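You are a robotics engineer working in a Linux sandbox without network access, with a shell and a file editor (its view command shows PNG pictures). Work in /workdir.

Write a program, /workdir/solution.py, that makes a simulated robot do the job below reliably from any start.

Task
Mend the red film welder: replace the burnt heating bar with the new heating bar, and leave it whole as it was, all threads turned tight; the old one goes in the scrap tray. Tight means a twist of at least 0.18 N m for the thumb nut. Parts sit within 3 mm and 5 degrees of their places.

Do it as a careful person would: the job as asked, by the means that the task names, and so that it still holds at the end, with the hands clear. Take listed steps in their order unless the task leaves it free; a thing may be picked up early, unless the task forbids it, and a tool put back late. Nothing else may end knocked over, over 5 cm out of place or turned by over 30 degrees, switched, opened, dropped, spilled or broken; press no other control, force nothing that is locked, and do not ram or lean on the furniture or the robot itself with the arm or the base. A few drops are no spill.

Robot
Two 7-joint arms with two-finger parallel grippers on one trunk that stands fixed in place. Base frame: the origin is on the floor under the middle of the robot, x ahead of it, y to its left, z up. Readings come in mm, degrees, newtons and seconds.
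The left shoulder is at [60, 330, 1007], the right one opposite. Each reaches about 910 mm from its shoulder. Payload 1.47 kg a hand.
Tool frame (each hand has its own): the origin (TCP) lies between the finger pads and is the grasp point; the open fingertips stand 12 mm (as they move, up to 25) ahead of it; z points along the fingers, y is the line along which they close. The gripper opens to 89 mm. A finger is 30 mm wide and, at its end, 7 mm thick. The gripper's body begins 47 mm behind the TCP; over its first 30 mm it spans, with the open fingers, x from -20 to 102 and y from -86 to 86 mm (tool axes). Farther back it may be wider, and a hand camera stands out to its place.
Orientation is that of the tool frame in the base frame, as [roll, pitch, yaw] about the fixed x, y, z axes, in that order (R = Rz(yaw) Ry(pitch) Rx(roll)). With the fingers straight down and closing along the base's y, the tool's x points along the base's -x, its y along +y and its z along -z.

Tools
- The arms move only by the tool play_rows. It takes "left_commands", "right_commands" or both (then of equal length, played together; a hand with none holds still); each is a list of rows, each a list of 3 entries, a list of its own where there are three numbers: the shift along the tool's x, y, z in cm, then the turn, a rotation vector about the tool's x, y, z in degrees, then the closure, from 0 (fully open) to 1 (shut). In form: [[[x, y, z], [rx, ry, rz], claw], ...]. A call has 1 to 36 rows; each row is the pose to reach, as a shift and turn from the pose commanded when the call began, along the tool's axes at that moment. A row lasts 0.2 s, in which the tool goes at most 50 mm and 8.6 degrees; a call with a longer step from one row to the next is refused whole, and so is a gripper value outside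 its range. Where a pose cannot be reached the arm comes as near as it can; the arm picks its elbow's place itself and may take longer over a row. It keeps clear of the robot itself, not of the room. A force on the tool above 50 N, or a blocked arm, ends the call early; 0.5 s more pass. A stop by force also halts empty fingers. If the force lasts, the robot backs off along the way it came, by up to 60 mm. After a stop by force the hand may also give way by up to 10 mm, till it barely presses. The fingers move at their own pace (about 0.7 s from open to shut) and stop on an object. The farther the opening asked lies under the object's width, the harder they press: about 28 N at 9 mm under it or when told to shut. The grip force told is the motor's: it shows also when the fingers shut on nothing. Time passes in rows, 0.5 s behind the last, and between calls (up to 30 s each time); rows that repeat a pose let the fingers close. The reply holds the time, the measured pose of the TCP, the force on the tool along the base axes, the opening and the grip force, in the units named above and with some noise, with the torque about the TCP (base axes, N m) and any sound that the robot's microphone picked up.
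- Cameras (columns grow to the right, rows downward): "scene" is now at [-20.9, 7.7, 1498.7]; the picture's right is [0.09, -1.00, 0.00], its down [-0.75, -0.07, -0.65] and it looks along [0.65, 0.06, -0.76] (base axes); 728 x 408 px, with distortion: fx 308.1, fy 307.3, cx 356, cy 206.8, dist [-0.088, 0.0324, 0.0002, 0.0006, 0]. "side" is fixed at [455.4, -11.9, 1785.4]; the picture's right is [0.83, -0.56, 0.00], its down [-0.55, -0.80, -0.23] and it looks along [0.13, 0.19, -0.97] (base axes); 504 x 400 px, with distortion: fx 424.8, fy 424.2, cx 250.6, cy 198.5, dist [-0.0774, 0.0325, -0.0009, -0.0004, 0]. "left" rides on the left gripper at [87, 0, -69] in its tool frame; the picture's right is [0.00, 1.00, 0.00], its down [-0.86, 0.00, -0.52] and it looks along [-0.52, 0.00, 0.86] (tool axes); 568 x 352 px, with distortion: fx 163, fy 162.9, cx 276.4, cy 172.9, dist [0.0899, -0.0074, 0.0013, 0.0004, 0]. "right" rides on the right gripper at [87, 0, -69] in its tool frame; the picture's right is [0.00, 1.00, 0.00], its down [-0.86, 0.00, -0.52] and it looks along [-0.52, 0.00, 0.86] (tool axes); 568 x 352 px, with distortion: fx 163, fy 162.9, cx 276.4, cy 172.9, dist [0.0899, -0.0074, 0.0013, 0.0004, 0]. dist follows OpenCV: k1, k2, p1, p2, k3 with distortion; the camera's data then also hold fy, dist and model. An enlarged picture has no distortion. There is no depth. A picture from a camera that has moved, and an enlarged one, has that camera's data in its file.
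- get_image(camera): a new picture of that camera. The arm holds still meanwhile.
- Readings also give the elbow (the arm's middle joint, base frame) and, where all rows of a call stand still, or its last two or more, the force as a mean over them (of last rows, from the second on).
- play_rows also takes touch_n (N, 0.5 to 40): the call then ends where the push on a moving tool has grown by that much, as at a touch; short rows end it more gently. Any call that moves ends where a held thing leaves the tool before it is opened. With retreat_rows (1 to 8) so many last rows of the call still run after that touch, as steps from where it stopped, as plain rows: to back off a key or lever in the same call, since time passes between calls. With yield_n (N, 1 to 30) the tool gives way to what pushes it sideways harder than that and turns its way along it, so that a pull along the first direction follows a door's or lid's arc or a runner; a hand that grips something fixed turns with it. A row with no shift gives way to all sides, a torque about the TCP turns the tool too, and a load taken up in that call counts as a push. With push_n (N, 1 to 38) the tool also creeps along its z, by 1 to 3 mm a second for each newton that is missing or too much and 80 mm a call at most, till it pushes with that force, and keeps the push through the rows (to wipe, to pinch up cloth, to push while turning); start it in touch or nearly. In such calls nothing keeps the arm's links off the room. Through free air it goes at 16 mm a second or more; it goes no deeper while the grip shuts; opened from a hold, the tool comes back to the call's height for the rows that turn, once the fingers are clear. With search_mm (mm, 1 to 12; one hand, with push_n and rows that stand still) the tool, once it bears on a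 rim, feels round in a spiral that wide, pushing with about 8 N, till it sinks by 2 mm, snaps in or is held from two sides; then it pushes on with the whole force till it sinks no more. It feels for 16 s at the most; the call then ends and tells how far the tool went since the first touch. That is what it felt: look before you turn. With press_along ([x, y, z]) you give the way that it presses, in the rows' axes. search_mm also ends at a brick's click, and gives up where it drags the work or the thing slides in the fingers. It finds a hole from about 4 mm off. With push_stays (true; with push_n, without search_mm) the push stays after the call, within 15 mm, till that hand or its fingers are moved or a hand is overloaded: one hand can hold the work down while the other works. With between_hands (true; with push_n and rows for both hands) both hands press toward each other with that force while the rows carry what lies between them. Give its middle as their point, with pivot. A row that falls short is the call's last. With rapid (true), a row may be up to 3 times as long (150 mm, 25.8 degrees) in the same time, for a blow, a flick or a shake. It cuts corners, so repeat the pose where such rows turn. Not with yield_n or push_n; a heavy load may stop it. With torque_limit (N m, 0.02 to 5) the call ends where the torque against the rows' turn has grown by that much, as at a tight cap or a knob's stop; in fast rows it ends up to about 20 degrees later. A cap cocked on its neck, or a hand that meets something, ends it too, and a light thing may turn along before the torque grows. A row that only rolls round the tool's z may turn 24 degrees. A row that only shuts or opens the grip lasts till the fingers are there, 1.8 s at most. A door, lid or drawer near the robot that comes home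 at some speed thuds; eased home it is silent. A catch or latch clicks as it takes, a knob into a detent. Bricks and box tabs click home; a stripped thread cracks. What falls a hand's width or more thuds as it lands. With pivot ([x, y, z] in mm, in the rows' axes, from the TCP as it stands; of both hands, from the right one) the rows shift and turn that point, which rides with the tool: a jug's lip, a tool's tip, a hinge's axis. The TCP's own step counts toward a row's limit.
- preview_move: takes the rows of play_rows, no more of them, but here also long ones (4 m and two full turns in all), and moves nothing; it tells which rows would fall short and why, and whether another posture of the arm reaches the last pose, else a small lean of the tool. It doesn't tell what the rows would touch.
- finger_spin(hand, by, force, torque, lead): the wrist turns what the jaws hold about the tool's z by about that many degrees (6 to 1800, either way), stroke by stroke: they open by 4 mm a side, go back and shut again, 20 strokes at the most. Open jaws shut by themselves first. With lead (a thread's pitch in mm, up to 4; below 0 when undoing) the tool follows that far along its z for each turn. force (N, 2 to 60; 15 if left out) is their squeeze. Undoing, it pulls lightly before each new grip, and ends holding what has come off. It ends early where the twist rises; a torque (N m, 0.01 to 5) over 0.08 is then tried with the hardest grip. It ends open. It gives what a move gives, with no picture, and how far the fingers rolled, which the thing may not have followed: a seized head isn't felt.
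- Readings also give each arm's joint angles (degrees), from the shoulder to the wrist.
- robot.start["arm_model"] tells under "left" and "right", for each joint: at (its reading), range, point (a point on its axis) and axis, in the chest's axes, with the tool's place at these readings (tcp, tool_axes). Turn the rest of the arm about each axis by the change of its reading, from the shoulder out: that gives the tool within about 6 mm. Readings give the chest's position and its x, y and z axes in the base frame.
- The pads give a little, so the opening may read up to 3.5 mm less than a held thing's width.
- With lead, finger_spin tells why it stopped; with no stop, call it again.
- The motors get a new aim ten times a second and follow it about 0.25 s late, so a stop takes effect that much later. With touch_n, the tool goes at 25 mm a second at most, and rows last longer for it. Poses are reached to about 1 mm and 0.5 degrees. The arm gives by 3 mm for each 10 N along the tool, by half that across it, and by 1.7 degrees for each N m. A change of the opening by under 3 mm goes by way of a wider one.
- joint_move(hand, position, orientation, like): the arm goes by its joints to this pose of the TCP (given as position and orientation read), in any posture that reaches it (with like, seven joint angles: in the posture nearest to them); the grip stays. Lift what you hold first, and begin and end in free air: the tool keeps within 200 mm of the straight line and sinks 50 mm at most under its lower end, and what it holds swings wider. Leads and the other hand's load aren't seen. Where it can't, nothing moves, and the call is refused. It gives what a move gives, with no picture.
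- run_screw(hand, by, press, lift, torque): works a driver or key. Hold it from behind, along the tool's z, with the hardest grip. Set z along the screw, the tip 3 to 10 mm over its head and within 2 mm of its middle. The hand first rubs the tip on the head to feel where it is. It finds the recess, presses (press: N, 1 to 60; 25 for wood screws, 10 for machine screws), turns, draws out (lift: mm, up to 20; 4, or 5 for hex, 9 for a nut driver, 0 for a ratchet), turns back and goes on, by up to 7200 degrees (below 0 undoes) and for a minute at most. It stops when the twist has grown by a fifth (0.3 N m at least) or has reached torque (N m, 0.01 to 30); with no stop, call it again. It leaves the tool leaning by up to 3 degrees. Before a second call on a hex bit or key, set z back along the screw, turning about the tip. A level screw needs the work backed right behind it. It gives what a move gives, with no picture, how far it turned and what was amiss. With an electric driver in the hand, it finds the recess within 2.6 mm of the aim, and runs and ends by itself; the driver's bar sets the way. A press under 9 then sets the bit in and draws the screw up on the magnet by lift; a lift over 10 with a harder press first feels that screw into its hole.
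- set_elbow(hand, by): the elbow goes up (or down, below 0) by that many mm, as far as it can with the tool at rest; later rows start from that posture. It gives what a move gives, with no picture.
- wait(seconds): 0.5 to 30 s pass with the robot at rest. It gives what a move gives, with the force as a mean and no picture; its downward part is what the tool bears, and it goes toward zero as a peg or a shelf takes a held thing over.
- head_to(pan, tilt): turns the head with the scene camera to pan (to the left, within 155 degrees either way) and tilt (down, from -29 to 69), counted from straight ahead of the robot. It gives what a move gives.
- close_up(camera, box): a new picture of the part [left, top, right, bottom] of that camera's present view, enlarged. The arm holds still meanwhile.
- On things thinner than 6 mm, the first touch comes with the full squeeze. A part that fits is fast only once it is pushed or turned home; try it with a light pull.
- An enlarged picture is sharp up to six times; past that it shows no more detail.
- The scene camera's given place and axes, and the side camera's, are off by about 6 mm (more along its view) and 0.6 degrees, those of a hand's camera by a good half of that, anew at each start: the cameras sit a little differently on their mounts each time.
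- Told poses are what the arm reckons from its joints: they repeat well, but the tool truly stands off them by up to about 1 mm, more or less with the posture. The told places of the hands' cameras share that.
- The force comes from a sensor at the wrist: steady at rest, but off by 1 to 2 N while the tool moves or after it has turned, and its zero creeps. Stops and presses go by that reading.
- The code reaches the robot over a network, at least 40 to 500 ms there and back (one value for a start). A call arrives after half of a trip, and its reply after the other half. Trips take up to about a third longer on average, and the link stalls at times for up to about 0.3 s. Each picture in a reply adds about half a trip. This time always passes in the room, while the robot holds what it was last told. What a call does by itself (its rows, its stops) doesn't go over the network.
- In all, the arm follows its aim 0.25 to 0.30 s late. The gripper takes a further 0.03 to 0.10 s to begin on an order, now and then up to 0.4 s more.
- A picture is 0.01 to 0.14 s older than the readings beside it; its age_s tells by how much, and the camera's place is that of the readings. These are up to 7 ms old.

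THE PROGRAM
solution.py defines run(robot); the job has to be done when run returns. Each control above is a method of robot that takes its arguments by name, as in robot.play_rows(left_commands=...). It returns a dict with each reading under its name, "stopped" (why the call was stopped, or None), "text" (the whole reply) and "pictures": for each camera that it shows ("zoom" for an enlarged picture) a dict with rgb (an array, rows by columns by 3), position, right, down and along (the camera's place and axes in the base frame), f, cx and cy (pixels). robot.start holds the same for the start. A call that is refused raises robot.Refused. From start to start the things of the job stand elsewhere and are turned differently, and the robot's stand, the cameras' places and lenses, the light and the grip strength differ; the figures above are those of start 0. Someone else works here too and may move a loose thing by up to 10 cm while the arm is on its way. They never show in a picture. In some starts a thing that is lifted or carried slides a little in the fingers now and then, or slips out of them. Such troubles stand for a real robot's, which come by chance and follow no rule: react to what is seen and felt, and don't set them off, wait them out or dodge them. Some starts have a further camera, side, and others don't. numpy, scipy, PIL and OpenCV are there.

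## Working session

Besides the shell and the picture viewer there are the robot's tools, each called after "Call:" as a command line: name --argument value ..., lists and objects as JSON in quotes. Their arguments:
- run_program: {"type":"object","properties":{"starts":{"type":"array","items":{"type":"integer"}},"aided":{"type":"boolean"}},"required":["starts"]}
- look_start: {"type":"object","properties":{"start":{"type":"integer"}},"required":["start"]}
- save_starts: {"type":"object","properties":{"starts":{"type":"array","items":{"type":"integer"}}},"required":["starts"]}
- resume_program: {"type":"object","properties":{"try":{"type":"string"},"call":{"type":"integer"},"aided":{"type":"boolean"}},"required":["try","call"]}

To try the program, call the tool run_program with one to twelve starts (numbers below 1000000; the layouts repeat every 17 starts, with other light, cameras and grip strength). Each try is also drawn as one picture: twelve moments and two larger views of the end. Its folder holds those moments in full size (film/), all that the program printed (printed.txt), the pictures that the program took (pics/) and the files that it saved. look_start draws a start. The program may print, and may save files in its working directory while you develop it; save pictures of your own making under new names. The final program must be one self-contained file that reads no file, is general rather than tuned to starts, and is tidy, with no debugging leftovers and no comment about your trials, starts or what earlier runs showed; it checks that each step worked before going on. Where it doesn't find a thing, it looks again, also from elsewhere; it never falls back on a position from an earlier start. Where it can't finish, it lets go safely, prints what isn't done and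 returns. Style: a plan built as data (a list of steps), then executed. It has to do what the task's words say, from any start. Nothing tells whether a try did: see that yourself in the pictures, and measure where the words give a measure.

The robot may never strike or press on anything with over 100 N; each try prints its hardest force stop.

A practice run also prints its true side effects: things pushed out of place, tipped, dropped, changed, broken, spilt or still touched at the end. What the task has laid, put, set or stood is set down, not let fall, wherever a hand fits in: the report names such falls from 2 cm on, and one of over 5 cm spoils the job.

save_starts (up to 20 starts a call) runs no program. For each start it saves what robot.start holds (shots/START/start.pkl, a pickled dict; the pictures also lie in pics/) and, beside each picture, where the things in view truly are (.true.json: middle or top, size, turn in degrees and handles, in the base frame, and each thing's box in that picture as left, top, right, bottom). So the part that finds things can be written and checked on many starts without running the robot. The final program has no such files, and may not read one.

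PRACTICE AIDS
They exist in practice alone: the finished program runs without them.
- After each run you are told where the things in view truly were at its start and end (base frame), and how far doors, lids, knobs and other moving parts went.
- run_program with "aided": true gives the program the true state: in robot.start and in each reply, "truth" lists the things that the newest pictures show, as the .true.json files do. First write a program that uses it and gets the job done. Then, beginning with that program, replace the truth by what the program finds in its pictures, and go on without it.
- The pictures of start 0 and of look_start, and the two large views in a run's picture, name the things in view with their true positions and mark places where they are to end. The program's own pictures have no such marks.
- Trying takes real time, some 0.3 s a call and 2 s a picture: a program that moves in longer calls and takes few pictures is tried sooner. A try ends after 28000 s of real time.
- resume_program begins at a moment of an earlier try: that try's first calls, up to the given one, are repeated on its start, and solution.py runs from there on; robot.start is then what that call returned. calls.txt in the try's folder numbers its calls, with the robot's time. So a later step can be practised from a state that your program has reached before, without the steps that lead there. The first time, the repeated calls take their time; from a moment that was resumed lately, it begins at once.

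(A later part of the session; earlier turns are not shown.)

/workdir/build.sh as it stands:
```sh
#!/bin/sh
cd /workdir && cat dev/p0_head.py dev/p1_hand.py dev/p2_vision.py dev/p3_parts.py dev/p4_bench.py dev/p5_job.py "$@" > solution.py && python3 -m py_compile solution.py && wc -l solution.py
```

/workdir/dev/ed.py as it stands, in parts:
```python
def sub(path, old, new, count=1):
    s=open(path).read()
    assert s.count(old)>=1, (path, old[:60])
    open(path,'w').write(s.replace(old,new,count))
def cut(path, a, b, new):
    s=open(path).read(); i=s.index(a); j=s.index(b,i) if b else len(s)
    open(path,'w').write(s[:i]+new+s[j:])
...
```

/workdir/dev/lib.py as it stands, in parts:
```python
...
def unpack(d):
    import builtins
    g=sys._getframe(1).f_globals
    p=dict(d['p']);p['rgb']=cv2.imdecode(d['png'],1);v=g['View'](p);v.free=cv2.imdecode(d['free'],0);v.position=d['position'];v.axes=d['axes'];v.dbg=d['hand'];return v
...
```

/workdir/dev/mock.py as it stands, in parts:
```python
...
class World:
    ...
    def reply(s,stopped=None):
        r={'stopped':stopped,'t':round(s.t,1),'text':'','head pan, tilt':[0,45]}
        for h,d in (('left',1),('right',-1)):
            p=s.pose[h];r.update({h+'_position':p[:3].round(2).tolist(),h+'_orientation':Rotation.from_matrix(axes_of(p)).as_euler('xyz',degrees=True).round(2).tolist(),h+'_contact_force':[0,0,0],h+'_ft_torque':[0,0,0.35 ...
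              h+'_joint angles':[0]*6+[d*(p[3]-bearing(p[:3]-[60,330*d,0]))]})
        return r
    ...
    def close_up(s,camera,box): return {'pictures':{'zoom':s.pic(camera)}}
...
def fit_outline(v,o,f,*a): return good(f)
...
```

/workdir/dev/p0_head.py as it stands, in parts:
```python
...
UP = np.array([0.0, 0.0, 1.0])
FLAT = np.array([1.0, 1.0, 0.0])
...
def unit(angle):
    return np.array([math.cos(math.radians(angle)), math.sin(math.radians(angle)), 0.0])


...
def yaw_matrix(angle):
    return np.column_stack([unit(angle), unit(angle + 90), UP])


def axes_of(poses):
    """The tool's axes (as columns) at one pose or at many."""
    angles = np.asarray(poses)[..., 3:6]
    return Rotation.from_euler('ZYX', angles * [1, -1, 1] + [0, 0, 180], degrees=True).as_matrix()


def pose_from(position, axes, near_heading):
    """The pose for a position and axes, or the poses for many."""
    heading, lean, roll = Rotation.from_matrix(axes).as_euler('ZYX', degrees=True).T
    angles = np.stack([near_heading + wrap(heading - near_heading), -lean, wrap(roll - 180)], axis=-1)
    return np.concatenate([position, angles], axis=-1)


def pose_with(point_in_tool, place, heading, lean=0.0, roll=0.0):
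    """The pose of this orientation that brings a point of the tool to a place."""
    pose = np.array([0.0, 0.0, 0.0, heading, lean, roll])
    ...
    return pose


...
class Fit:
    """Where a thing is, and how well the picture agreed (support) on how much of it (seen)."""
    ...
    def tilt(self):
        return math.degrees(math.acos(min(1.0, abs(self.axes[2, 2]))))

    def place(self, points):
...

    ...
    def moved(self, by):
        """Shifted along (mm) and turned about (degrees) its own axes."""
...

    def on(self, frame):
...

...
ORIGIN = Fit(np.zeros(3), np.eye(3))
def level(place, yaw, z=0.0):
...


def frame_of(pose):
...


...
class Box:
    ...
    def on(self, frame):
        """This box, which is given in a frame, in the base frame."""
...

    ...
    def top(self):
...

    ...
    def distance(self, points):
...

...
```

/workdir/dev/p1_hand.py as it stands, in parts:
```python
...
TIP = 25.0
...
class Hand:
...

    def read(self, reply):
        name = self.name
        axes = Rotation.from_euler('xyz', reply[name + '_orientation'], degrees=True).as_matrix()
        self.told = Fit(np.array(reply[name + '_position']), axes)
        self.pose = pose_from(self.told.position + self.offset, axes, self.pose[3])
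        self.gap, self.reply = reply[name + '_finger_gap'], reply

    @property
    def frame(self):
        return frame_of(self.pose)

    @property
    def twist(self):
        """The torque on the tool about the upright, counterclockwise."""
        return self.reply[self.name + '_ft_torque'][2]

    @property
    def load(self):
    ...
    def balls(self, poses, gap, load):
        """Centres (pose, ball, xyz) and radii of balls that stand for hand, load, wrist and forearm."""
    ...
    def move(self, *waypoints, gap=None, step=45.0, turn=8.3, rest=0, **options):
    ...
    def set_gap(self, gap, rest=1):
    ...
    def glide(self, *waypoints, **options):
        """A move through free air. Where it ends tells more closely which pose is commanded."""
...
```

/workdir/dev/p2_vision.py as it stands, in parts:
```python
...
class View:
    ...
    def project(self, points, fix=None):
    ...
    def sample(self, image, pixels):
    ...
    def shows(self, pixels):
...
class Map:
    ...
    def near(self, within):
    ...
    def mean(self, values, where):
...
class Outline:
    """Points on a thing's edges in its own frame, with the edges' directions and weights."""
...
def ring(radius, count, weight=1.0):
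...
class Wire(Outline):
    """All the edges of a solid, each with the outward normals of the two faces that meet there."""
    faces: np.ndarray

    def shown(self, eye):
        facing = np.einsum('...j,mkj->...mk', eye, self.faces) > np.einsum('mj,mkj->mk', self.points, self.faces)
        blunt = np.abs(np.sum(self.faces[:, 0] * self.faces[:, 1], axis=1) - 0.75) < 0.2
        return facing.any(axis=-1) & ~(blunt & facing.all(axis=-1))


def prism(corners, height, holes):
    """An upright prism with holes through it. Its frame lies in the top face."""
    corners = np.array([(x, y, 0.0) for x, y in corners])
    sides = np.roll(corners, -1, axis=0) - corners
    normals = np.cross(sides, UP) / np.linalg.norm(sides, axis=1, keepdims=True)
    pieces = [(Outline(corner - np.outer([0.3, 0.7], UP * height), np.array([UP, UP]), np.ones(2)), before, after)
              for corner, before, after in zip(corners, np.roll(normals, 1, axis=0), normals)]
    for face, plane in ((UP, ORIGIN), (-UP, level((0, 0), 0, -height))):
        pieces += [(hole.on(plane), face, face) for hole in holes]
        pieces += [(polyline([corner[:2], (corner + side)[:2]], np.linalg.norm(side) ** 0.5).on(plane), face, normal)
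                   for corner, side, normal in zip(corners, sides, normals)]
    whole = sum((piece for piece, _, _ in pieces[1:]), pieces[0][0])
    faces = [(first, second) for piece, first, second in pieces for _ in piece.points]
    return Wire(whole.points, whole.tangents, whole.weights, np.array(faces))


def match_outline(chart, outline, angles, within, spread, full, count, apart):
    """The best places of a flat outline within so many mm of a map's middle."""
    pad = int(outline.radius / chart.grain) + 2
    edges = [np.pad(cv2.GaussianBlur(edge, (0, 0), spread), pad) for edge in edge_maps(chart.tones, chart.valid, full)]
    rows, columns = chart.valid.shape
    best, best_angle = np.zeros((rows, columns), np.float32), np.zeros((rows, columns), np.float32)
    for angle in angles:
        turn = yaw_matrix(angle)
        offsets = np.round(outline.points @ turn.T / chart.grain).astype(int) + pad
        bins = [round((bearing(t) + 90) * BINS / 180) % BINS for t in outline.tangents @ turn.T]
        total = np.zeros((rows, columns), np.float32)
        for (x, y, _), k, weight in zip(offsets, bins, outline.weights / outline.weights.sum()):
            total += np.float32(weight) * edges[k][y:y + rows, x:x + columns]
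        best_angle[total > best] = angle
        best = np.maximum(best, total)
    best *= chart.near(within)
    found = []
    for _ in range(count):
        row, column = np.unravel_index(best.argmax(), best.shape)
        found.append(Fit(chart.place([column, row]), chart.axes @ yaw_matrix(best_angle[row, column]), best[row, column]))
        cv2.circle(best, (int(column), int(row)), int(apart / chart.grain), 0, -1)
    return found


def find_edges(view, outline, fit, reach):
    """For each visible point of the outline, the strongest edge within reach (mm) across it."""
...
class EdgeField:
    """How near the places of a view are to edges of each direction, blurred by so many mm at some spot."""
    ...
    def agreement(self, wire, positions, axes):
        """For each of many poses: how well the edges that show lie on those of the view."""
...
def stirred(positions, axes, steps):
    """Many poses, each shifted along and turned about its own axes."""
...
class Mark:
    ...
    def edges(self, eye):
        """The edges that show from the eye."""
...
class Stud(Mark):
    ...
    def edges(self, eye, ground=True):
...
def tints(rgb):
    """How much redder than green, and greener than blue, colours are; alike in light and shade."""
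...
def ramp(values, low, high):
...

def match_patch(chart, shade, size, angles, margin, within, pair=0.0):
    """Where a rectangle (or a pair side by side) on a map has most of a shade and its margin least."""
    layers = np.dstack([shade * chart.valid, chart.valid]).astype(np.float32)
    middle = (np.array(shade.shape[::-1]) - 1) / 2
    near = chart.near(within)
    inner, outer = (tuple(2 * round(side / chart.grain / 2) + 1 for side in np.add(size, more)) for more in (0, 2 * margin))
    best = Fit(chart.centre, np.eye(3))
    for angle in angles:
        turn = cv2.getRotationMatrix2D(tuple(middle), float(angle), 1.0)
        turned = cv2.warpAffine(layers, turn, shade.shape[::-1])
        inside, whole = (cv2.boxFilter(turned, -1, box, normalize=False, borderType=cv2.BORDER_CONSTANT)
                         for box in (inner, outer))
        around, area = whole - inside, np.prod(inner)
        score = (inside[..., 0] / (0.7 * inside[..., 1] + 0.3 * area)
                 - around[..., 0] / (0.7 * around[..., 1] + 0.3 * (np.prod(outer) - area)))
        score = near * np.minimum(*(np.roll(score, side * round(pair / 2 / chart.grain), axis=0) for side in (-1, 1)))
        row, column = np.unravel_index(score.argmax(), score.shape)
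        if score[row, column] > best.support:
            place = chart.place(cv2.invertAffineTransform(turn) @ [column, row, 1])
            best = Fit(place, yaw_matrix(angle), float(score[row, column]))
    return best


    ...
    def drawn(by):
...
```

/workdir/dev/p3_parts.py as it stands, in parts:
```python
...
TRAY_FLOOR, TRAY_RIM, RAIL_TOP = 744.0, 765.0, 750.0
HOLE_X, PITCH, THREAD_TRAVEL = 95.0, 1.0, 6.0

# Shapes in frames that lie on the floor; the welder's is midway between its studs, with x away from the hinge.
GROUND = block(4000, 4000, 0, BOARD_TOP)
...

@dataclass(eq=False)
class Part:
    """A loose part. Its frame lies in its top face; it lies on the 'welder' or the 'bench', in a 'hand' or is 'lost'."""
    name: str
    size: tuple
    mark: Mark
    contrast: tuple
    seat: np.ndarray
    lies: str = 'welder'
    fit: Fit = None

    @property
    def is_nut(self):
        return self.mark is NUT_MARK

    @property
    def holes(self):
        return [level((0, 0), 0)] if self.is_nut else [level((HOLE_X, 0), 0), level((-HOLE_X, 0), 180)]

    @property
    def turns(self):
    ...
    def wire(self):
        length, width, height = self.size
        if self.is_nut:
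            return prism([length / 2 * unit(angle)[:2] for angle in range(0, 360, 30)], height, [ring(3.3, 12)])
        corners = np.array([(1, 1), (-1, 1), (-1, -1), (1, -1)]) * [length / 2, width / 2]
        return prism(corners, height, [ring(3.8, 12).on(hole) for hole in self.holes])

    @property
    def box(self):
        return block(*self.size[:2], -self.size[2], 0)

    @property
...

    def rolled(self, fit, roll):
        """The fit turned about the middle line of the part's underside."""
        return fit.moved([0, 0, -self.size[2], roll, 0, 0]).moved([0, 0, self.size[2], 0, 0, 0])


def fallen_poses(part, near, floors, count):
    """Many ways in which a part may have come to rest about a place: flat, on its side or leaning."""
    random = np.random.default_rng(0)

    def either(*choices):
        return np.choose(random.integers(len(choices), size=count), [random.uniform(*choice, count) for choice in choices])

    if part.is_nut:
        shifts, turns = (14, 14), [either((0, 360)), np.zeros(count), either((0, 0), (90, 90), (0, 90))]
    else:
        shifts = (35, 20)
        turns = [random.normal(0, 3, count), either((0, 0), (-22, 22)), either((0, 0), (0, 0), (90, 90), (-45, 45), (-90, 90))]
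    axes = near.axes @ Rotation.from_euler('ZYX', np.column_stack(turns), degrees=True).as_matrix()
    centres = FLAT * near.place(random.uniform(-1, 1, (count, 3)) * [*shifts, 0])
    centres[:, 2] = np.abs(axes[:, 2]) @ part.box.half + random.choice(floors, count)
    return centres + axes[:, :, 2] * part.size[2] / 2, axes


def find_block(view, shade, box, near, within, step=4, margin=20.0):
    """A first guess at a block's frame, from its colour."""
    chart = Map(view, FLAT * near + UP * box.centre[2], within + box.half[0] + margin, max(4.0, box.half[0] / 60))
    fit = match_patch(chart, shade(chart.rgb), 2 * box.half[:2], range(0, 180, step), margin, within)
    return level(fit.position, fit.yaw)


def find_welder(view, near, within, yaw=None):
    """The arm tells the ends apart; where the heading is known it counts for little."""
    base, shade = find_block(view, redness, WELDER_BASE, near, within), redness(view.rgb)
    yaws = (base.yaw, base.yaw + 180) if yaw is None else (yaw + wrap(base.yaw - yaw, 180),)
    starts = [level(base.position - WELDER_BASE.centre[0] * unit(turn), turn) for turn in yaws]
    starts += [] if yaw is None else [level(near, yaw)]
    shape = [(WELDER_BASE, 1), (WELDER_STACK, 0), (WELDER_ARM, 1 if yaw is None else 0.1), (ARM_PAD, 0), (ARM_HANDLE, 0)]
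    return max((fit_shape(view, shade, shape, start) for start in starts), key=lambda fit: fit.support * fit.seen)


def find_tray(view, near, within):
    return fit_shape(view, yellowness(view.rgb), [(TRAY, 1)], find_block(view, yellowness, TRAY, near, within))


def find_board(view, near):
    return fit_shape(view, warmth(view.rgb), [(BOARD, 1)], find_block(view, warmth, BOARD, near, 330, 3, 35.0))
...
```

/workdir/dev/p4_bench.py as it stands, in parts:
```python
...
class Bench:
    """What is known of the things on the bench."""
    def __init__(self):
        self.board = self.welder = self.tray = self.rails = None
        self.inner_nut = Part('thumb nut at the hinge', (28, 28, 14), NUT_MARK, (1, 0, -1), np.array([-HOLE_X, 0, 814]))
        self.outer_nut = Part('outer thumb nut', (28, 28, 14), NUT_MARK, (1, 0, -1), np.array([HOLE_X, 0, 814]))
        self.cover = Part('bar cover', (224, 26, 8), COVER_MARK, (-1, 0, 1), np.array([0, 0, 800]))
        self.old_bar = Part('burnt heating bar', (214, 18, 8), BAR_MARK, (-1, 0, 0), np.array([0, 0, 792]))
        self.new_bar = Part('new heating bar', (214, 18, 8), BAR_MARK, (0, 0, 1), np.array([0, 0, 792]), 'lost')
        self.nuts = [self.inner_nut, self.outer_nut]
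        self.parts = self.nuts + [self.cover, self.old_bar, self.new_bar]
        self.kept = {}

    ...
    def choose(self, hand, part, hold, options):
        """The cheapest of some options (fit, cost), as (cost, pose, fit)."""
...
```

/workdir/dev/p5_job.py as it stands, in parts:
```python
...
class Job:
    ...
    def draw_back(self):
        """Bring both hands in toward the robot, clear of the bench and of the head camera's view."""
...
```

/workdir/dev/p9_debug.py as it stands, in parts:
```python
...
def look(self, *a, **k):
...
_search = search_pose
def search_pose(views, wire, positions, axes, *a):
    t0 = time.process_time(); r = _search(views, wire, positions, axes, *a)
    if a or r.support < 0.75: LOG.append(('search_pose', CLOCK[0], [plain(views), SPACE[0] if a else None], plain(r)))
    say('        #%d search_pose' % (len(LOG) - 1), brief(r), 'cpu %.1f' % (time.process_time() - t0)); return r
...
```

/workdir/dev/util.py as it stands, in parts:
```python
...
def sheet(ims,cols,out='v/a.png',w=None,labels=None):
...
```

View /workdir/v/a.png

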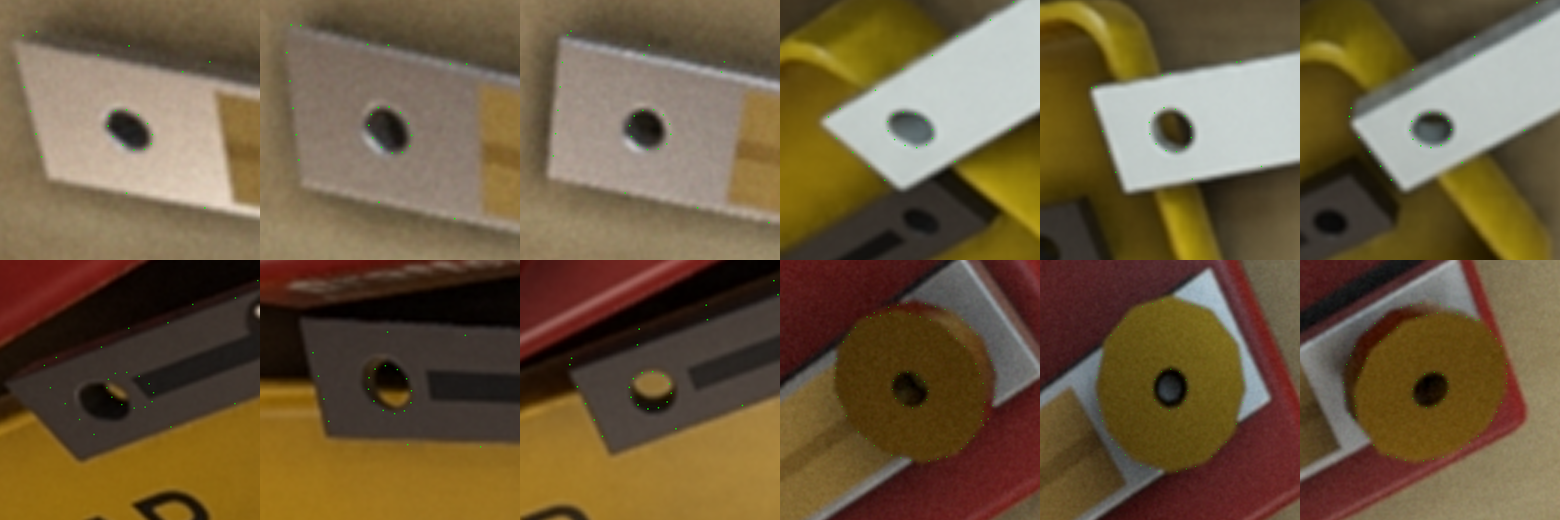

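```bash
cd /workdir; cp -r dev dev_bak_1330; ./py <<'E'
from dev.ed import *
cut(V,'def prism(corners, height, holes):','def match_outline(','''def prism(corners, height, on_top, below):
    """An upright prism, with further edges that show from above and from below. Its frame lies in the top face."""
    corners = np.array([(x, y, 0.0) for x, y in corners])
    sides = np.roll(corners, -1, axis=0) - corners
    normals = np.cross(sides, UP) / np.linalg.norm(sides, axis=1, keepdims=True)
    pieces = [(on_top, UP, UP), (below, -UP, -UP)]
    for corner, side, normal, before in zip(corners, sides, normals, np.roll(normals, 1, axis=0)):
        count = round(1.2 * np.linalg.norm(side) ** 0.5)
        shares = 0.5 - 0.5 * np.cos((np.arange(count) + 1) * math.pi / (count + 1))
        edge = Outline(corner + np.outer(shares, side), np.tile(side / np.linalg.norm(side), (count, 1)), np.ones(count))
        upright = Outline(corner - np.outer([0.3, 0.7], UP * height), np.array([UP, UP]), np.full(2, 0.5))
        pieces += [(edge, UP, normal), (edge.on(level((0, 0), 0, -height)), -UP, normal), (upright, before, normal)]
    whole = sum((piece for piece, _, _ in pieces[1:]), on_top)
    faces = [(first, second) for piece, first, second in pieces for _ in piece.points]
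    return Wire(whole.points, whole.tangents, whole.weights, np.array(faces))


''')
cut(P,'''        length, width, height = self.size
        if self.is_nut:
            return prism(''','''    @property
    def box(self):''','''        length, width, height = self.size
        underside = level((0, 0), 0, -height)
        if self.is_nut:
            corners, hole = [length / 2 * unit(angle)[:2] for angle in range(0, 360, 30)], ring(3.1, 14)
            return prism(corners, height - COLLAR_HEIGHT, hole, (hole + ring(COLLAR_RADIUS, 16)).on(underside))
        first, second = (ring(3.55, 14).on(hole) for hole in self.holes)
        corners = np.array([(1, 1), (-1, 1), (-1, -1), (1, -1)]) * [length / 2, width / 2]
        return prism(corners, height, first + second, (first + second).on(underside))

''')
sub(P,"HOLE_X, PITCH, THREAD_TRAVEL = 95.0, 1.0, 6.0\n","HOLE_X, PITCH, THREAD_TRAVEL = 95.0, 1.0, 6.0\nCOLLAR_RADIUS, COLLAR_HEIGHT = 6.9, 4.0\n")
cut(P,'''    if part.is_nut:
        shifts, turns = (14, 14)''','def find_block(','''    if part.is_nut:
        shifts, order = (14, 14), 'ZXZ'
        turns = [either((0, 360)), either((0, 0), (90, 90), (180, 180), (0, 180), (0, 180)), either((0, 30))]
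    else:
        shifts, order = (35, 20), 'ZYX'
        turns = [random.normal(0, 3, count), either((0, 0), (-22, 22)), either((0, 0), (0, 0), (90, 90), (-45, 45), (-90, 90))]
    axes = yaw_matrix(near.yaw) @ Rotation.from_euler(order, np.column_stack(turns), degrees=True).as_matrix()
    positions = near.place(part.box.centre) + (random.uniform(-1, 1, (count, 3)) * [*shifts, 0]) @ yaw_matrix(near.yaw).T
    positions -= axes @ part.box.centre
    positions[:, 2] = random.choice(floors, count) - (axes[:, 2] @ part.wire.points.T).min(axis=1)
    return positions, axes


''')
sub(G,"math.acos(min(1.0, abs(self.axes[2, 2])))","math.acos(np.clip(self.axes[2, 2], -1, 1))")
E
cat dev/ed.py
cat > dev/t_space.py <<'E'
from dev.lib import *; load('p0_head','p2_vision','p1_hand','p3_parts','p4_bench')
import multiprocessing as mp
D=pickle.load(open('/tmp/ds.pkl','rb')); B=Bench(); P={p.name:p for p in B.parts}
E=[];seen=[]
for e in D:
    key=(e['id'].split('#')[0],e['S']['part']); near=e['S']['near'][1]
    if any(k==key and np.hypot(*(near-n)[:2])<14 for k,n in seen): continue
    seen.append((key,near)); E.append(e)
def work(e):
    cv2.setNumThreads(1)
    part=P[e['S']['part']]; views=[unpack(v) for v in e['views']]; solids=[Box(*b) for b in e['S']['solids']]; guess=Fit(*e['S']['near'][1:3])
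    solids=[box for box in solids if box.distance(part.balls(guess)[:, :3] * FLAT + UP * box.top).min() < 50]
    def possible(positions, axes):
        cores = positions[:, None] + np.einsum('nij,mj->nmi', axes, part.balls(ORIGIN)[::4, :3])
        return np.min([box.distance(cores).min(axis=1) for box in solids], axis=0) > -1
    t=time.time(); f=search_pose(views,part.wire,*fallen_poses(part,guess,e['S']['floors'],20000),possible)
    return e['id'],(f.position,f.axes,f.support,f.seen),time.time()-t
if __name__=='__main__':
    print(len(E))
    with mp.Pool(2) as p: R=p.map(work,E,1)
    pickle.dump({i:f for i,f,t in R},open('/tmp/fits.pkl','wb')); print(np.mean([t for i,f,t in R]))
E
time OMP_NUM_THREADS=1 OPENBLAS_NUM_THREADS=1 python3 dev/t_space.py
```

```text
def sub(path, old, new, count=1):
    s=open(path).read()
    assert s.count(old)>=1, (path, old[:60])
    open(path,'w').write(s.replace(old,new,count))
def cut(path, a, b, new):
    s=open(path).read(); i=s.index(a); j=s.index(b,i) if b else len(s)
    open(path,'w').write(s[:i]+new+s[j:])
G='dev/p0_head.py'; H='dev/p1_hand.py'; V='dev/p2_vision.py'; P='dev/p3_parts.py'; B='dev/p4_bench.py'; J='dev/p5_job.py'; D='dev/p9_debug.py'
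182
Still running in the background as job /tmp/bash_jobs.1000/9546ce12195b (pid 6509).
```

```bash
cd /workdir; cat > dev/t_score.py <<'E'
from dev.lib import *; load('p0_head','p2_vision','p1_hand','p3_parts','p4_bench')
D=pickle.load(open('/tmp/ds.pkl','rb')); B=Bench(); P={p.name:p for p in B.parts}; F=pickle.load(open('/tmp/fits.pkl','rb'))
rows=[]
for e in D:
    if e['id'] not in F: continue
    part=P[e['S']['part']]; f=Fit(*F[e['id']]); views=[unpack(v) for v in e['views']]; w=part.wire
    err=f.place(part.box.centre)-e['T']['centre'] if e['T'] else np.full(3,99.)
    levers=np.append(np.ones(3),[57.3/np.linalg.norm(np.cross(w.points,a),axis=1).max() for a in np.eye(3)])
    per=[fit_outline([v],w,f,0.4*levers,(.8,.7)) for v in views]
    s1=sum(g.support*g.seen for g in per)/max(1e-6,sum(g.seen for g in per))
    hole=(w.faces[:,0]==w.faces[:,1]).all(1); num=den=0; hs=[]
    for hl in part.holes:
        num=den=0
        for v,g in zip(views,per):
            px,ac,sc,sure,ins=find_edges(v,w,g,0.7); miss=np.abs(((v.project(g.place(w.points))-px)*ac).sum(1)); m=hole&ins&(np.abs(w.points[:,0]-hl.position[0])<9)
            num+=(sure*(miss<1.0))[m].sum(); den+=m.sum()
        hs.append(num/max(den,1))
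    pts=np.array([(9*unit(a)) for a in range(0,360,30)]) if part.is_nut else np.array([hl.place([x,y,0]) for hl in part.holes for x,y in ((8,0),(8,5),(8,-5),(0,6.5),(0,-6.5))])
    if part.is_nut: pts=pts*0.6-UP*5
    col=[]
    for v in views:
        px=v.project(f.place(pts)); ok=v.shows(px)
        if ok.any(): col.append(np.stack(tints(v.sample(v.rgb,px)[ok].astype(float)),1))
    col=np.median(np.vstack(col),axis=0) if col else np.zeros(2)
    rows.append((part.is_nut,np.abs(err).max()<6.5,e['id'],part.name[:5],f.support,s1,min(hs),f.seen,col,err,f.tilt,e['T'] and e['T']['tilt']))
pickle.dump(rows,open('/tmp/rows.pkl','wb'))
for nut in (True,False):
    for true in (True,False):
        R=sorted([r for r in rows if r[0]==nut and r[1]==true],key=lambda r:r[5]*(1 if true else -1))
        print('nut' if nut else 'bar',true,len(R))
        for r in R[:(12 if true else 10)]: print('  %s %s joint %.2f per %.2f hole %.2f seen %.2f'%r[2:8],r[8],r[9].round(0),'t%.0f'%r[10],r[11])
E
sleep 120; cat /tmp/bash_jobs.1000/9546ce12195b/stdout /tmp/bash_jobs.1000/9546ce12195b/stderr | tail -5
```

```text
def cut(path, a, b, new):
    s=open(path).read(); i=s.index(a); j=s.index(b,i) if b else len(s)
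    open(path,'w').write(s[:i]+new+s[j:])
G='dev/p0_head.py'; H='dev/p1_hand.py'; V='dev/p2_vision.py'; P='dev/p3_parts.py'; B='dev/p4_bench.py'; J='dev/p5_job.py'; D='dev/p9_debug.py'
182
```

```bash
cd /workdir; cat /tmp/bash_jobs.1000/9546ce12195b/stdout /tmp/bash_jobs.1000/9546ce12195b/stderr | tail -4; ./py <<'E'
import pickle,numpy as np
s=pickle.load(open('shots/0/start.pkl','rb'))
for h in ('left','right'): print(h,s['arm_model'][h]['range'])
E
cat > /tmp/h1.py <<'E'
def HOOK(job):
    L, R = job.hands; job.draw_back()
    def show(tag):
        for h in (L, R): print(tag, h.name, h.pose.round(1), h.gap, h.reply[h.name + '_joint angles'], h.reply[h.name + '_contact_force'])
    place = np.array([480., 0, 960])
    a = pose_with([0, 0, TIP], place, 0, 0, -90)
    for name, b in (('same', pose_with([0, 0, TIP], place + [-36, 0, 0], 0, 0, 90)),):
        print(L.glide(a, gap=27.), R.glide(b - [0, 90, 0, 0, 0, 0], gap=42.)); show('near')
        print(R.move(b + [0, 7, 0, 0, 0, 0], step=5, touch_n=5.), R.reply['text'][-300:]); print(b); show(name)
        R.set_gap(27.); show('shut'); R.set_gap(42.)
        job.robot.close_up(camera='scene', box=[250, 100, 500, 260])
        R.move(b - [0, 90, 0, 0, 0, 0])
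    # crossed: each hand twisted by 45 degrees
    def crossed(hand, twist):
        f = frame_of(pose_with([0, 0, TIP], place, 0, 0, -90 * hand.side)).moved([0, 0, 0, 0, 0, twist]); return pose_from(f.position, f.axes, 0)
    a, b = crossed(L, 45), crossed(R, 45); print(a, b, axes_of(a)[:, 0], axes_of(b)[:, 0])
    if axes_of(a)[2, 0] < 0: a = crossed(L, -45)
    b = crossed(R, 45) if abs(axes_of(a)[:, 1] @ axes_of(crossed(R, 45))[:, 1]) < 0.1 else crossed(R, -45)
    print(a, b)
    print(L.glide(a, gap=27.), R.glide(b - [0, 90, 0, 0, 0, 0], gap=42.)); show('near')
    print(R.move(b + [0, 8, 0, 0, 0, 0], step=5, touch_n=5.), R.reply['text'][-300:]); show('crossed')
    job.robot.close_up(camera='scene', box=[250, 100, 500, 260]); R.look()
    R.set_gap(15.); show('shut'); R.set_gap(42.)
    R.move(b - [0, 90, 0, 0, 0, 0])
E
./build.sh dev/p9_debug.py /tmp/h1.py
```

```text
real	14m22.903s
user	18m9.815s
sys	9m32.175s
left [[-175.0, 175.0], [-116.0, 118.0], [-175.0, 175.0], [-3.0, 181.0], [-175.0, 175.0], [-95.0, 178.0], [-175.0, 175.0]]
right [[-175.0, 175.0], [-116.0, 118.0], [-175.0, 175.0], [-3.0, 181.0], [-175.0, 175.0], [-95.0, 178.0], [-175.0, 175.0]]
2251 solution.py
```

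Call:
run_program --starts '[0]' --aided true

```text
start 0: the program ran to its end; ended at 46 s after 19 calls; force stops 0; side effects: none; picture: runs/022_start0/film.png
truly, at the start (base frame, mm): red film welder middle [615.0, 63.0, 785.0], turned -90.0 degrees; new heating bar middle [691.0, -177.0, 754.0], turned -90.0 degrees; bar cover middle [615.0, 33.0, 796.0], turned -90.0 degrees; thumb nut middle [615.0, 128.0, 807.0], turned -90.0 degrees; thumb nut middle [616.0, -62.0, 807.0], turned -90.0 degrees; burnt heating bar middle [615.0, 33.0, 788.0], turned -90.0 degrees; scrap tray top [556.0, 368.0, 744.0], turned -90.0 degrees; film welder arm middle [615.0, 250.0, 962.0], turned to 112.0 degrees (shut 0.0, open 112.0); scrap tray middle [556.0, 368.0, 752.0], turned -90.0 degrees; welder repair board middle [661.0, 108.0, 740.0], turned -90.0 degrees
truly, at the end (base frame, mm): red film welder middle [615.0, 63.0, 785.0], turned -90.0 degrees; new heating bar middle [691.0, -177.0, 754.0], turned -90.0 degrees; bar cover middle [615.0, 33.0, 796.0], turned -90.0 degrees; thumb nut middle [615.0, 128.0, 807.0], turned -90.0 degrees; thumb nut middle [616.0, -62.0, 807.0], turned -90.0 degrees; burnt heating bar middle [615.0, 33.0, 788.0], turned -90.0 degrees; scrap tray top [556.0, 368.0, 744.0], turned -90.0 degrees; film welder arm middle [615.0, 250.0, 962.0], turned to 112.0 degrees (shut 0.0, open 112.0); welder repair board middle [661.0, 108.0, 740.0], turned -90.0 degrees; scrap tray middle [556.0, 368.0, 752.0], turned -90.0 degrees
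truly, parts that move: film welder arm turns from 0 (shut) to 112 (open) degrees: 112 at the start, 112 to 112 on the way, 112 at the end
None None
near left [479.8  24.4 960.2  -0.3  -0.2 -90.2] 26.7 [29.4, 18.4, -21.9, 130.7, 100.6, 91.5, -57.0] [-2.4, 0.9, -0.2]
near right [ 443.4 -114.6  959.9    0.3    0.1   90.1] 42.2 [40.5, 16.8, -47.6, 138.4, 90.8, 103.8, -60.5] [-3.7, -0.7, 2.3]
None 0.1
right_joint angles: [50.6, 15.7, -41.4, 138.1, 104.1, 93.7, -58.7]
right_elbow: [161.0, -262.0, 1278.1]
right joints allow a turn about the tool's z of: [230.0, -120.0]
chest position: [0.2, -0.1, 1007.0]
chest axes: [[1.0, 0.0, 0.0], [0.0, 1.0, 0.0], [0.0, 0.0, 1.0]]
head pan, tilt: [5.4, 49.2]
[444. -25. 960.   0.   0.  90.]
same left [479.8  24.4 960.2  -0.3  -0.2 -90.2] 26.7 [29.4, 18.4, -21.9, 130.7, 100.6, 91.5, -57.0] [-2.4, 0.9, -0.2]
same right [443.8 -18.1 960.1  -0.1  -0.   90.1] 42.2 [50.6, 15.7, -41.4, 138.1, 104.1, 93.7, -58.7] [-0.7, -0.3, -0.7]
shut left [479.8  24.4 960.2  -0.3  -0.2 -90.2] 26.7 [29.4, 18.4, -21.9, 130.7, 100.6, 91.5, -57.0] [-2.4, 0.9, -0.2]
shut right [443.7 -18.2 960.1  -0.1  -0.   90.1] 27.1 [50.5, 15.6, -41.4, 138.2, 104.1, 93.7, -58.7] [-0.6, -0.1, -0.4]
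[480.  25. 960.   0.  45. -90.] [480. -25. 960.  -0. -45.  90.] [0.71 0.   0.71] [ 0.71 -0.   -0.71]
[480.  25. 960.   0.  45. -90.] [480. -25. 960.  -0. -45.  90.]
None None
near left [480.1  25.1 959.4  -0.2  45.  -89.6] 26.7 [29.2, 17.8, -21.7, 131.0, 100.5, 90.6, -102.1] [-3.4, 0.6, 0.5]
near right [ 479.8 -115.   960.6    0.   -45.    89.9] 42.2 [37.4, 22.4, -45.3, 131.5, 93.6, 106.2, -12.9] [-0.9, 0.9, 0.7]
None 0.2
right_joint angles: [46.4, 21.4, -39.1, 130.8, 105.0, 96.1, -11.0]
right_elbow: [184.0, -247.9, 1265.0]
right joints allow a turn about the tool's z of: [180.0, -210.0]
chest position: [0.2, -0.1, 1007.0]
chest axes: [[1.0, 0.0, 0.0], [0.0, 1.0, 0.0], [0.0, 0.0, 1.0]]
head pan, tilt: [5.4, 49.2]
crossed left [480.1  25.1 959.4  -0.2  45.  -89.6] 26.7 [29.2, 17.8, -21.7, 131.0, 100.5, 90.6, -102.1] [-3.4, 0.6, 0.5]
crossed right [480.6 -17.1 960.    0.  -44.9  90. ] 42.2 [46.4, 21.4, -39.1, 130.8, 105.0, 96.1, -11.0] [0.3, -0.3, 0.0]
shut left [480.1  25.1 959.4  -0.2  45.  -89.6] 26.7 [29.2, 17.8, -21.7, 131.0, 100.5, 90.6, -102.1] [-3.4, 0.6, 0.5]
shut right [480.1 -16.8 960.7  -0.1 -44.9  89.9] 29.0 [46.4, 21.4, -39.1, 130.9, 105.0, 96.0, -11.0] [0.0, 0.1, -0.4]
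The welder is mended.
t=46
```

```bash
cd /workdir; time python3 dev/t_score.py
```

```text
nut True 19
  021s33#72 thumb joint 0.53 per 0.79 hole 0.40 seen 0.62 [0.31 1.25] [ 2.  0. -2.] t26 154
  021s29#45 thumb joint 0.66 per 0.80 hole 0.47 seen 0.63 [0.4  1.25] [ 1.  0. -4.] t1 180
  021s21#23 outer joint 0.75 per 0.82 hole 0.50 seen 0.63 [0.34 1.23] [ 1.  1. -4.] t1 180
  021s19#23 outer joint 0.56 per 0.82 hole 0.80 seen 0.71 [0.46 1.43] [ 0. -1. -0.] t152 153
  021s3#65 outer joint 0.64 per 0.82 hole 0.96 seen 0.62 [0.3  1.19] [1. 1. 1.] t3 0
  021s33#71 thumb joint 0.64 per 0.83 hole 0.74 seen 0.73 [0.35 1.26] [1. 2. 2.] t154 154
  021s3#20 outer joint 0.73 per 0.83 hole 0.97 seen 0.63 [0.31 1.19] [1. 1. 0.] t2 0
  021s18#24 outer joint 0.63 per 0.84 hole 0.83 seen 0.93 [0.26 1.12] [ 1. -2. -1.] t90 90
  021s33#78 thumb joint 0.69 per 0.85 hole 0.73 seen 0.72 [0.34 1.28] [1. 2. 2.] t154 154
  021s29#24 outer joint 0.68 per 0.89 hole 0.87 seen 0.72 [0.37 1.2 ] [-0.  2. -0.] t179 180
  021s26#36 thumb joint 0.80 per 0.89 hole 0.92 seen 0.61 [0.37 1.16] [ 1. -0. -1.] t1 0
  021s26#24 outer joint 0.71 per 0.89 hole 0.95 seen 0.61 [0.37 1.17] [ 1.  0. -1.] t1 0
nut False 92
  021s29#25 outer joint 0.47 per 0.64 hole 0.72 seen 0.70 [-0.02  0.  ] [  80. -147.   10.] t69 180
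  021s18#111 outer joint 0.50 per 0.63 hole 0.64 seen 0.94 [0.31 1.58] [-26. 331. -27.] t113 0
  021s19#48 outer joint 0.58 per 0.63 hole 0.22 seen 0.44 [1.02 0.05] [-40.  58. -15.] t86 0
  021s19#37 outer joint 0.64 per 0.63 hole 0.94 seen 0.55 [0.29 1.62] [-173.  158.  -44.] t67 0
  021s29#72 thumb joint 0.37 per 0.62 hole 0.51 seen 0.56 [-0.03 -0.01] [  81. -185.   15.] t67 180
  021s29#46 thumb joint 0.52 per 0.62 hole 0.58 seen 0.94 [0.08 0.13] [ -9. 255.  18.] t113 180
  021s3#45 outer joint 0.62 per 0.62 hole 0.65 seen 0.94 [-0.07 -0.02] [ -23. -312.  -51.] t111 0
  021s29#65 thumb joint 0.40 per 0.62 hole 0.55 seen 0.94 [-0.02  0.  ] [  85. -154.   15.] t109 180
  021s18#141 outer joint 0.56 per 0.61 hole 0.91 seen 0.70 [0.06 0.12] [-119.  341.  -37.] t63 0
  021s3#49 outer joint 0.59 per 0.61 hole 0.64 seen 0.70 [0.22 1.94] [-161.   28.  -31.] t66 0
bar True 16
  021s26#42 bar c joint 0.50 per 0.52 hole 0.62 seen 0.62 [0.09 0.07] [ 2. -1. -1.] t1 0
  021s26#45 bar c joint 0.53 per 0.53 hole 0.64 seen 0.62 [0.08 0.06] [ 2. -1. -1.] t1 0
  021s26#50 bar c joint 0.49 per 0.53 hole 0.66 seen 0.62 [0.08 0.05] [ 2. -2. -0.] t1 0
  021s26#74 burnt joint 0.63 per 0.64 hole 0.71 seen 0.75 [0.06 0.  ] [ 1. -0. -0.] t9 169
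  021s28#45 burnt joint 0.58 per 0.64 hole 0.92 seen 0.68 [0.07 0.09] [ 1. -1.  0.] t2 0
  021s28#30 bar c joint 0.67 per 0.68 hole 0.59 seen 0.62 [0.08 0.1 ] [ 1. -0.  0.] t4 0
  021s22#44 burnt joint 0.63 per 0.74 hole 0.93 seen 0.62 [0.03 0.05] [ 0. -2.  0.] t0 0
  021s28#56 new h joint 0.76 per 0.76 hole 0.95 seen 0.62 [-0.04  0.01] [ 1. -0.  0.] t7 173
  021s24#30 bar c joint 0.75 per 0.76 hole 1.00 seen 0.62 [0.08 0.09] [-1.  1. -1.] t3 0
  021s33#61 bar c joint 0.73 per 0.78 hole 1.00 seen 0.66 [0.05 0.08] [ 1.  1. -0.] t16 17
  021s33#49 new h joint 0.82 per 0.81 hole 0.83 seen 0.62 [-0.05  0.  ] [0. 2. 1.] t1 0
  021s33#29 bar c joint 0.84 per 0.83 hole 0.95 seen 0.62 [0.01 0.04] [1. 1. 0.] t2 0
bar False 55
  021s22#39 burnt joint 0.59 per 0.69 hole 0.86 seen 0.62 [0.19 0.67] [41. 87. -6.] t115 0
  021s29#106 burnt joint 0.57 per 0.67 hole 0.75 seen 0.62 [0.28 0.98] [-73. 179. -13.] t64 9
  021s29#110 burnt joint 0.64 per 0.65 hole 0.69 seen 0.62 [0.3  1.17] [-68. 199.  -5.] t66 9
  021s22#37 burnt joint 0.54 per 0.62 hole 0.67 seen 0.99 [0.18 0.67] [ 38.  92. -15.] t110 0
  021s22#43 burnt joint 0.58 per 0.58 hole 0.05 seen 0.75 [0.97 0.05] [  95. -135.   15.] t22 0
  021s29#97 burnt joint 0.54 per 0.58 hole 0.62 seen 0.62 [0.35 1.48] [-61. 180.   9.] t62 9
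  021s29#95 burnt joint 0.48 per 0.55 hole 0.65 seen 0.99 [0.29 0.39] [ 7. 36. -5.] t105 9
  021s26#68 bar c joint 0.63 per 0.51 hole 0.66 seen 0.99 [0.24 0.41] [381. 342.  11.] t94 0
  021s29#89 burnt joint 0.57 per 0.49 hole 0.59 seen 0.80 [0.3  1.26] [-69. 188.  -7.] t68 9
  021s26#94 burnt joint 0.46 per 0.49 hole 0.52 seen 0.99 [-0.04  0.15] [ 51. 318. -18.] t66 169
real	0m15.213s
user	0m12.553s
sys	0m2.786s
```

```bash
cd /workdir; ./py <<'E'
from dev.ed import *
sub(V,'''    faces: np.ndarray

    def shown(self, eye):''','''    faces: np.ndarray

    @property
    def levers(self):
        """The shifts and turns that each move its edges by about a mm."""
        return np.append(np.ones(3), [57.3 / np.linalg.norm(np.cross(self.points, axis), axis=1).max() for axis in np.eye(3)])

    def shown(self, eye):''')
cut(V,'def search_pose(','@dataclass\nclass Mark:','''def polish(views, wire, fit):
    """Fit a solid closely to its edges. For the support, each view may be a little off by itself."""
    fit = fit_outline(views, wire, fit, 2 * wire.levers, (1.0, 0.7, 0.5))
    singles = [fit_outline([view], wire, fit, 0.4 * wire.levers, (0.8, 0.7)) for view in views]
    fit.support = float(np.average([single.support for single in singles], weights=[single.seen + 1e-6 for single in singles]))
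    return fit


def search_poses(views, wire, positions, axes, likely=lambda positions, axes: 1.0):
    """From many poses that a solid may have, the few at which its edges lie best on those in the views."""
    random, spot, tries = np.random.default_rng(0), positions.mean(axis=0), 50

    def merits(positions, axes):
        return sum(field.agreement(wire, positions, axes) for field in fields) * likely(positions, axes)

    for blur, keep in ((3.0, 60), (1.5, 20), (0.8, 6)):
        fields = [EdgeField(view, spot, blur) for view in views]
        best = np.argsort(-merits(positions, axes))[:keep]
        positions, axes = positions[best], axes[best]
        for _ in range(3):
            sizes = np.outer(np.tile(np.linspace(0, 1.5 * blur, tries), keep), wire.levers)
            steps = random.normal(size=sizes.shape) * sizes * (random.random(sizes.shape) < 0.6)
            positions, axes = stirred(positions.repeat(tries, axis=0), axes.repeat(tries, axis=0), steps)
            best = merits(positions, axes).reshape(keep, tries).argmax(axis=1) + tries * np.arange(keep)
            positions, axes = positions[best], axes[best]
    return [Fit(*pose) for pose in zip(positions, axes)]


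def best_of(fits):
    return max(fits, key=lambda fit: fit.support * min(fit.seen, 0.4))


''')
sub(V,'''def match_patch(''','''def brassiness(rgb):
    red, yellow = tints(rgb)
    return ramp(yellow, 0.65, 0.95) * ramp(yellow - red, 0.2, 0.5)


def greyness(rgb):
    return 1 - ramp(np.hypot(*tints(rgb)), 0.2, 0.42)


def shade_at(views, shades, points):
    """For rows of points: the mean of the views' shades there, counting what is hidden as a half."""
    pixels = [view.project(points) for view in views]
    return np.mean([np.where(view.shows(at), view.sample(shade, at), 0.5) for view, shade, at in zip(views, shades, pixels)],
                   axis=(0, 2))


def match_patch(''')
cut(P,'def fallen_poses(','def find_block(','''def fallen_poses(part, near, floors, count):
    """Many ways in which a part may have come to rest about a place: flat, on its side or leaning."""
    random = np.random.default_rng(0)

    def either(*choices):
        return np.choose(random.integers(len(choices), size=count), [random.uniform(*choice, count) for choice in choices])

    if part.is_nut:
        shifts, order = (16, 16), 'ZXZ'
        turns = [either((0, 360)), either((0, 0), (90, 90), (180, 180), (0, 180), (0, 180)), either((0, 30))]
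    else:
        shifts, order = (40, 20), 'ZYX'
        turns = [random.normal(0, 3, count), either((0, 0), (-22, 22)), either((0, 0), (0, 0), (0, 0), (90, 90), (-50, 50))]
    axes = yaw_matrix(near.yaw) @ Rotation.from_euler(order, np.column_stack(turns), degrees=True).as_matrix()
    positions = near.place(part.box.centre) + (random.uniform(-1, 1, (count, 3)) * [*shifts, 0]) @ yaw_matrix(near.yaw).T
    positions -= axes @ part.box.centre
    positions[:, 2] = random.choice(floors, count) - (axes[:, 2] @ part.wire.points.T).min(axis=1)
    return positions, axes


def find_fallen(views, part, near, solids, floors):
    """The frame in the true top face of a part that lies anyhow among some solids, or None."""
    wire, shades = part.wire, [(brassiness if part.is_nut else greyness)(view.rgb).astype(np.float32) for view in views]
    spots = ring(8, 8).points if part.is_nut else np.array([(x, y, 0) for x in (-101, 101) for y in (-4, 0, 4)])
    spots, cores = spots + part.box.centre, part.balls(ORIGIN)[::3, :3]

    def placed(points, positions, axes):
        return positions[:, None] + points @ np.swapaxes(axes, 1, 2)

    def likely(positions, axes):
        room = np.min([box.distance(placed(cores, positions, axes)).min(axis=1) for box in solids], axis=0)
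        return (room > -1) * (0.3 + 0.7 * shade_at(views, shades, placed(spots, positions, axes)))

    positions, axes = fallen_poses(part, near, floors, 30000)
    best = np.argsort(-likely(positions, axes), kind='stable')[:6000]
    fits = search_poses(views, wire, positions[best], axes[best], likely)
    if part.is_nut:
        fits += [fit.moved([0, 0, COLLAR_HEIGHT - part.size[2], 180, 0, 0]) for fit in fits[:3]]
    fits = [polish(views, wire, fit) for fit in fits]
    fits = [fit for fit in fits if fit.support > (0.72 if part.is_nut else 0.5) and fit.seen > 0.4
            and likely(fit.position[None], fit.axes[None])[0] > 0.75]
    if not fits:
        return None
    fit = best_of(fits)
    if part.is_nut:
        return fit
    fit = part.flipped(fit) if fit.tilt > 90 else fit
    marks = fit.place([[(x, y, 0) for x in (-76, 76) for y in (-3, 3)]])
    return part.flipped(fit) if part.marked and shade_at(views, shades, marks)[0] > 0.6 else fit


''')
sub(P,'''    seat: np.ndarray
    lies: str = 'welder'
    fit: Fit = None
''','''    seat: np.ndarray
    marked: bool = True
    lies: str = 'welder'
    fit: Fit = None
    inverted: bool = False
''')
sub(P,'''    """A loose part. Its frame lies in its top face; it lies on the 'welder' or the 'bench', in a 'hand' or is 'lost'."""''',
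'''    """A loose part. It lies on the 'welder' or the 'bench', in a 'hand' or is 'lost'.

    Its frame lies in the face that is up. That is the underside if it is inverted, which is told by a nut's
    collar and by the coloured marks on a bar's top.
    """''')
sub(P,'''    def rolled(self, fit, roll):''','''    def flipped(self, fit):
        """The frame in the opposite face."""
        return fit.moved([0, 0, -self.size[2], 180, 0, 0])

    def rolled(self, fit, roll):''')
sub(B,"(-1, 0, 0), np.array([0, 0, 792]))","(-1, 0, 0), np.array([0, 0, 792]), marked=False)")
sub(B,"np.array([0, 0, 792]), 'lost')","np.array([0, 0, 792]), lies='lost')")
E
cat > dev/t_space.py <<'E'
from dev.lib import *; load('p0_head','p2_vision','p1_hand','p3_parts','p4_bench')
import multiprocessing as mp
D=pickle.load(open('/tmp/ds.pkl','rb')); B=Bench(); P={p.name:p for p in B.parts}
E=[];seen=[]
for e in D:
    key=(e['id'].split('#')[0],e['S']['part']); near=e['S']['near'][1]; nut='nut' in key[1]
    if any(k==key and np.hypot(*(near-n)[:2])<14 for k,n in seen): continue
    seen.append((key,near)); e['near']=e['d']<(22 if nut else 45)
    if e['near'] or len(seen)%int(sys.argv[1])==0: E.append(e)
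def work(e):
    cv2.setNumThreads(1)
    part=P[e['S']['part']]; views=[unpack(v) for v in e['views']]; solids=[Box(*b) for b in e['S']['solids']]; guess=Fit(*e['S']['near'][1:3])
    solids=[box for box in solids if box.distance(part.balls(guess)[:, :3] * FLAT + UP * box.top).min() < 50]
    t=time.time(); f=find_fallen(views,part,guess,solids,e['S']['floors']); t=time.time()-t
    err=f and e['T'] and f.place(part.box.centre)-e['T']['centre']
    ok=f is not None and err is not None and np.abs(err).max()<3.5 and (abs(f.tilt-e['T']['tilt'])<6 or not part.marked)
    if not ok and (f or e['near']): print(e['id'],part.name[:6],'d%.0f'%e['d'],'true tilt',e['T'] and e['T']['tilt'],f and (err,round(f.tilt),round(f.support,2)),flush=True)
    return ok,bool(f),t
if __name__=='__main__':
    print(len(E))
    with mp.Pool(2) as p: R=p.map(work,E,1)
    print('right',sum(r[0] for r in R),'found',sum(r[1] for r in R),'time',np.mean([r[2] for r in R]))
E
export OMP_NUM_THREADS=1 OPENBLAS_NUM_THREADS=1 MALLOC_TRIM_THRESHOLD_=2000000000 MALLOC_MMAP_THRESHOLD_=2000000000; time python3 dev/t_space.py 1
```

```text
182
021s22#64 new he d5 true tilt 0 (array([1.06, 0.89, 1.37]), 180, 0.0)
021s25#49 new he d36 true tilt 1 (array([2.35, 0.55, 4.49]), 1, 0.97)
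021s26#77 burnt  d30 true tilt 169 None
021s26#83 burnt  d36 true tilt 169 None
021s28#40 burnt  d32 true tilt 0 None
021s33#49 new he d11 true tilt 0 (array([0.32, 1.79, 1.21]), 179, 0.0)
021s33#73 thumb  d40 true tilt 154 (array([ 1.23,  0.56, -1.12]), 24, 0.75)
right 39 found 43 time 3.9072758168964596
real	6m1.426s
user	11m47.427s
sys	0m4.718s
```

```bash
cd /workdir; ./py <<'E'
from dev.lib import *; load('p0_head','p2_vision','p1_hand','p3_parts','p4_bench')
D={e['id']:e for e in pickle.load(open('/tmp/ds.pkl','rb'))}; F=pickle.load(open('/tmp/fits.pkl','rb')); B=Bench(); P={p.name:p for p in B.parts}
ims=[]
for i in ('021s22#64','021s33#49','021s24#30'):
    f=Fit(*F[i]); v=unpack(D[i]['views'][1]); xs=np.arange(66,94,2)
    for s in (1,-1): print(i,v.sample(greyness(v.rgb).astype(np.float32),v.project(f.place([(s*x,0,0) for x in xs]))).round(1))
print(xs)
for i in ('021s25#49','021s33#73'):
    for v in D[i]['views']: v=unpack(v); ims.append(drawn(v))
sheet(ims,3,w=480)
E
```

```text
021s22#64 [1.  1.  1.  1.  1.  0.2 0.  0.  0.  0.  0.  0.7 1.  0.6]
021s22#64 [1.  1.  1.  1.  1.  0.6 0.  0.  0.  0.  0.  0.6 1.  0.9]
021s33#49 [1.  1.  1.  1.  1.  0.6 0.  0.  0.  0.  0.  0.8 1.  1. ]
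021s33#49 [1.  1.  1.  1.  1.  0.6 0.  0.  0.  0.  0.  1.  1.  1. ]
021s24#30 [0.  0.  0.  0.  0.  0.  0.  1.  1.  1.  1.  1.  1.  0.7]
021s24#30 [0.  0.  0.  0.  0.  0.  0.5 1.  1.  1.  1.  1.  1.  1. ]
[66 68 70 72 74 76 78 80 82 84 86 88 90 92]
```

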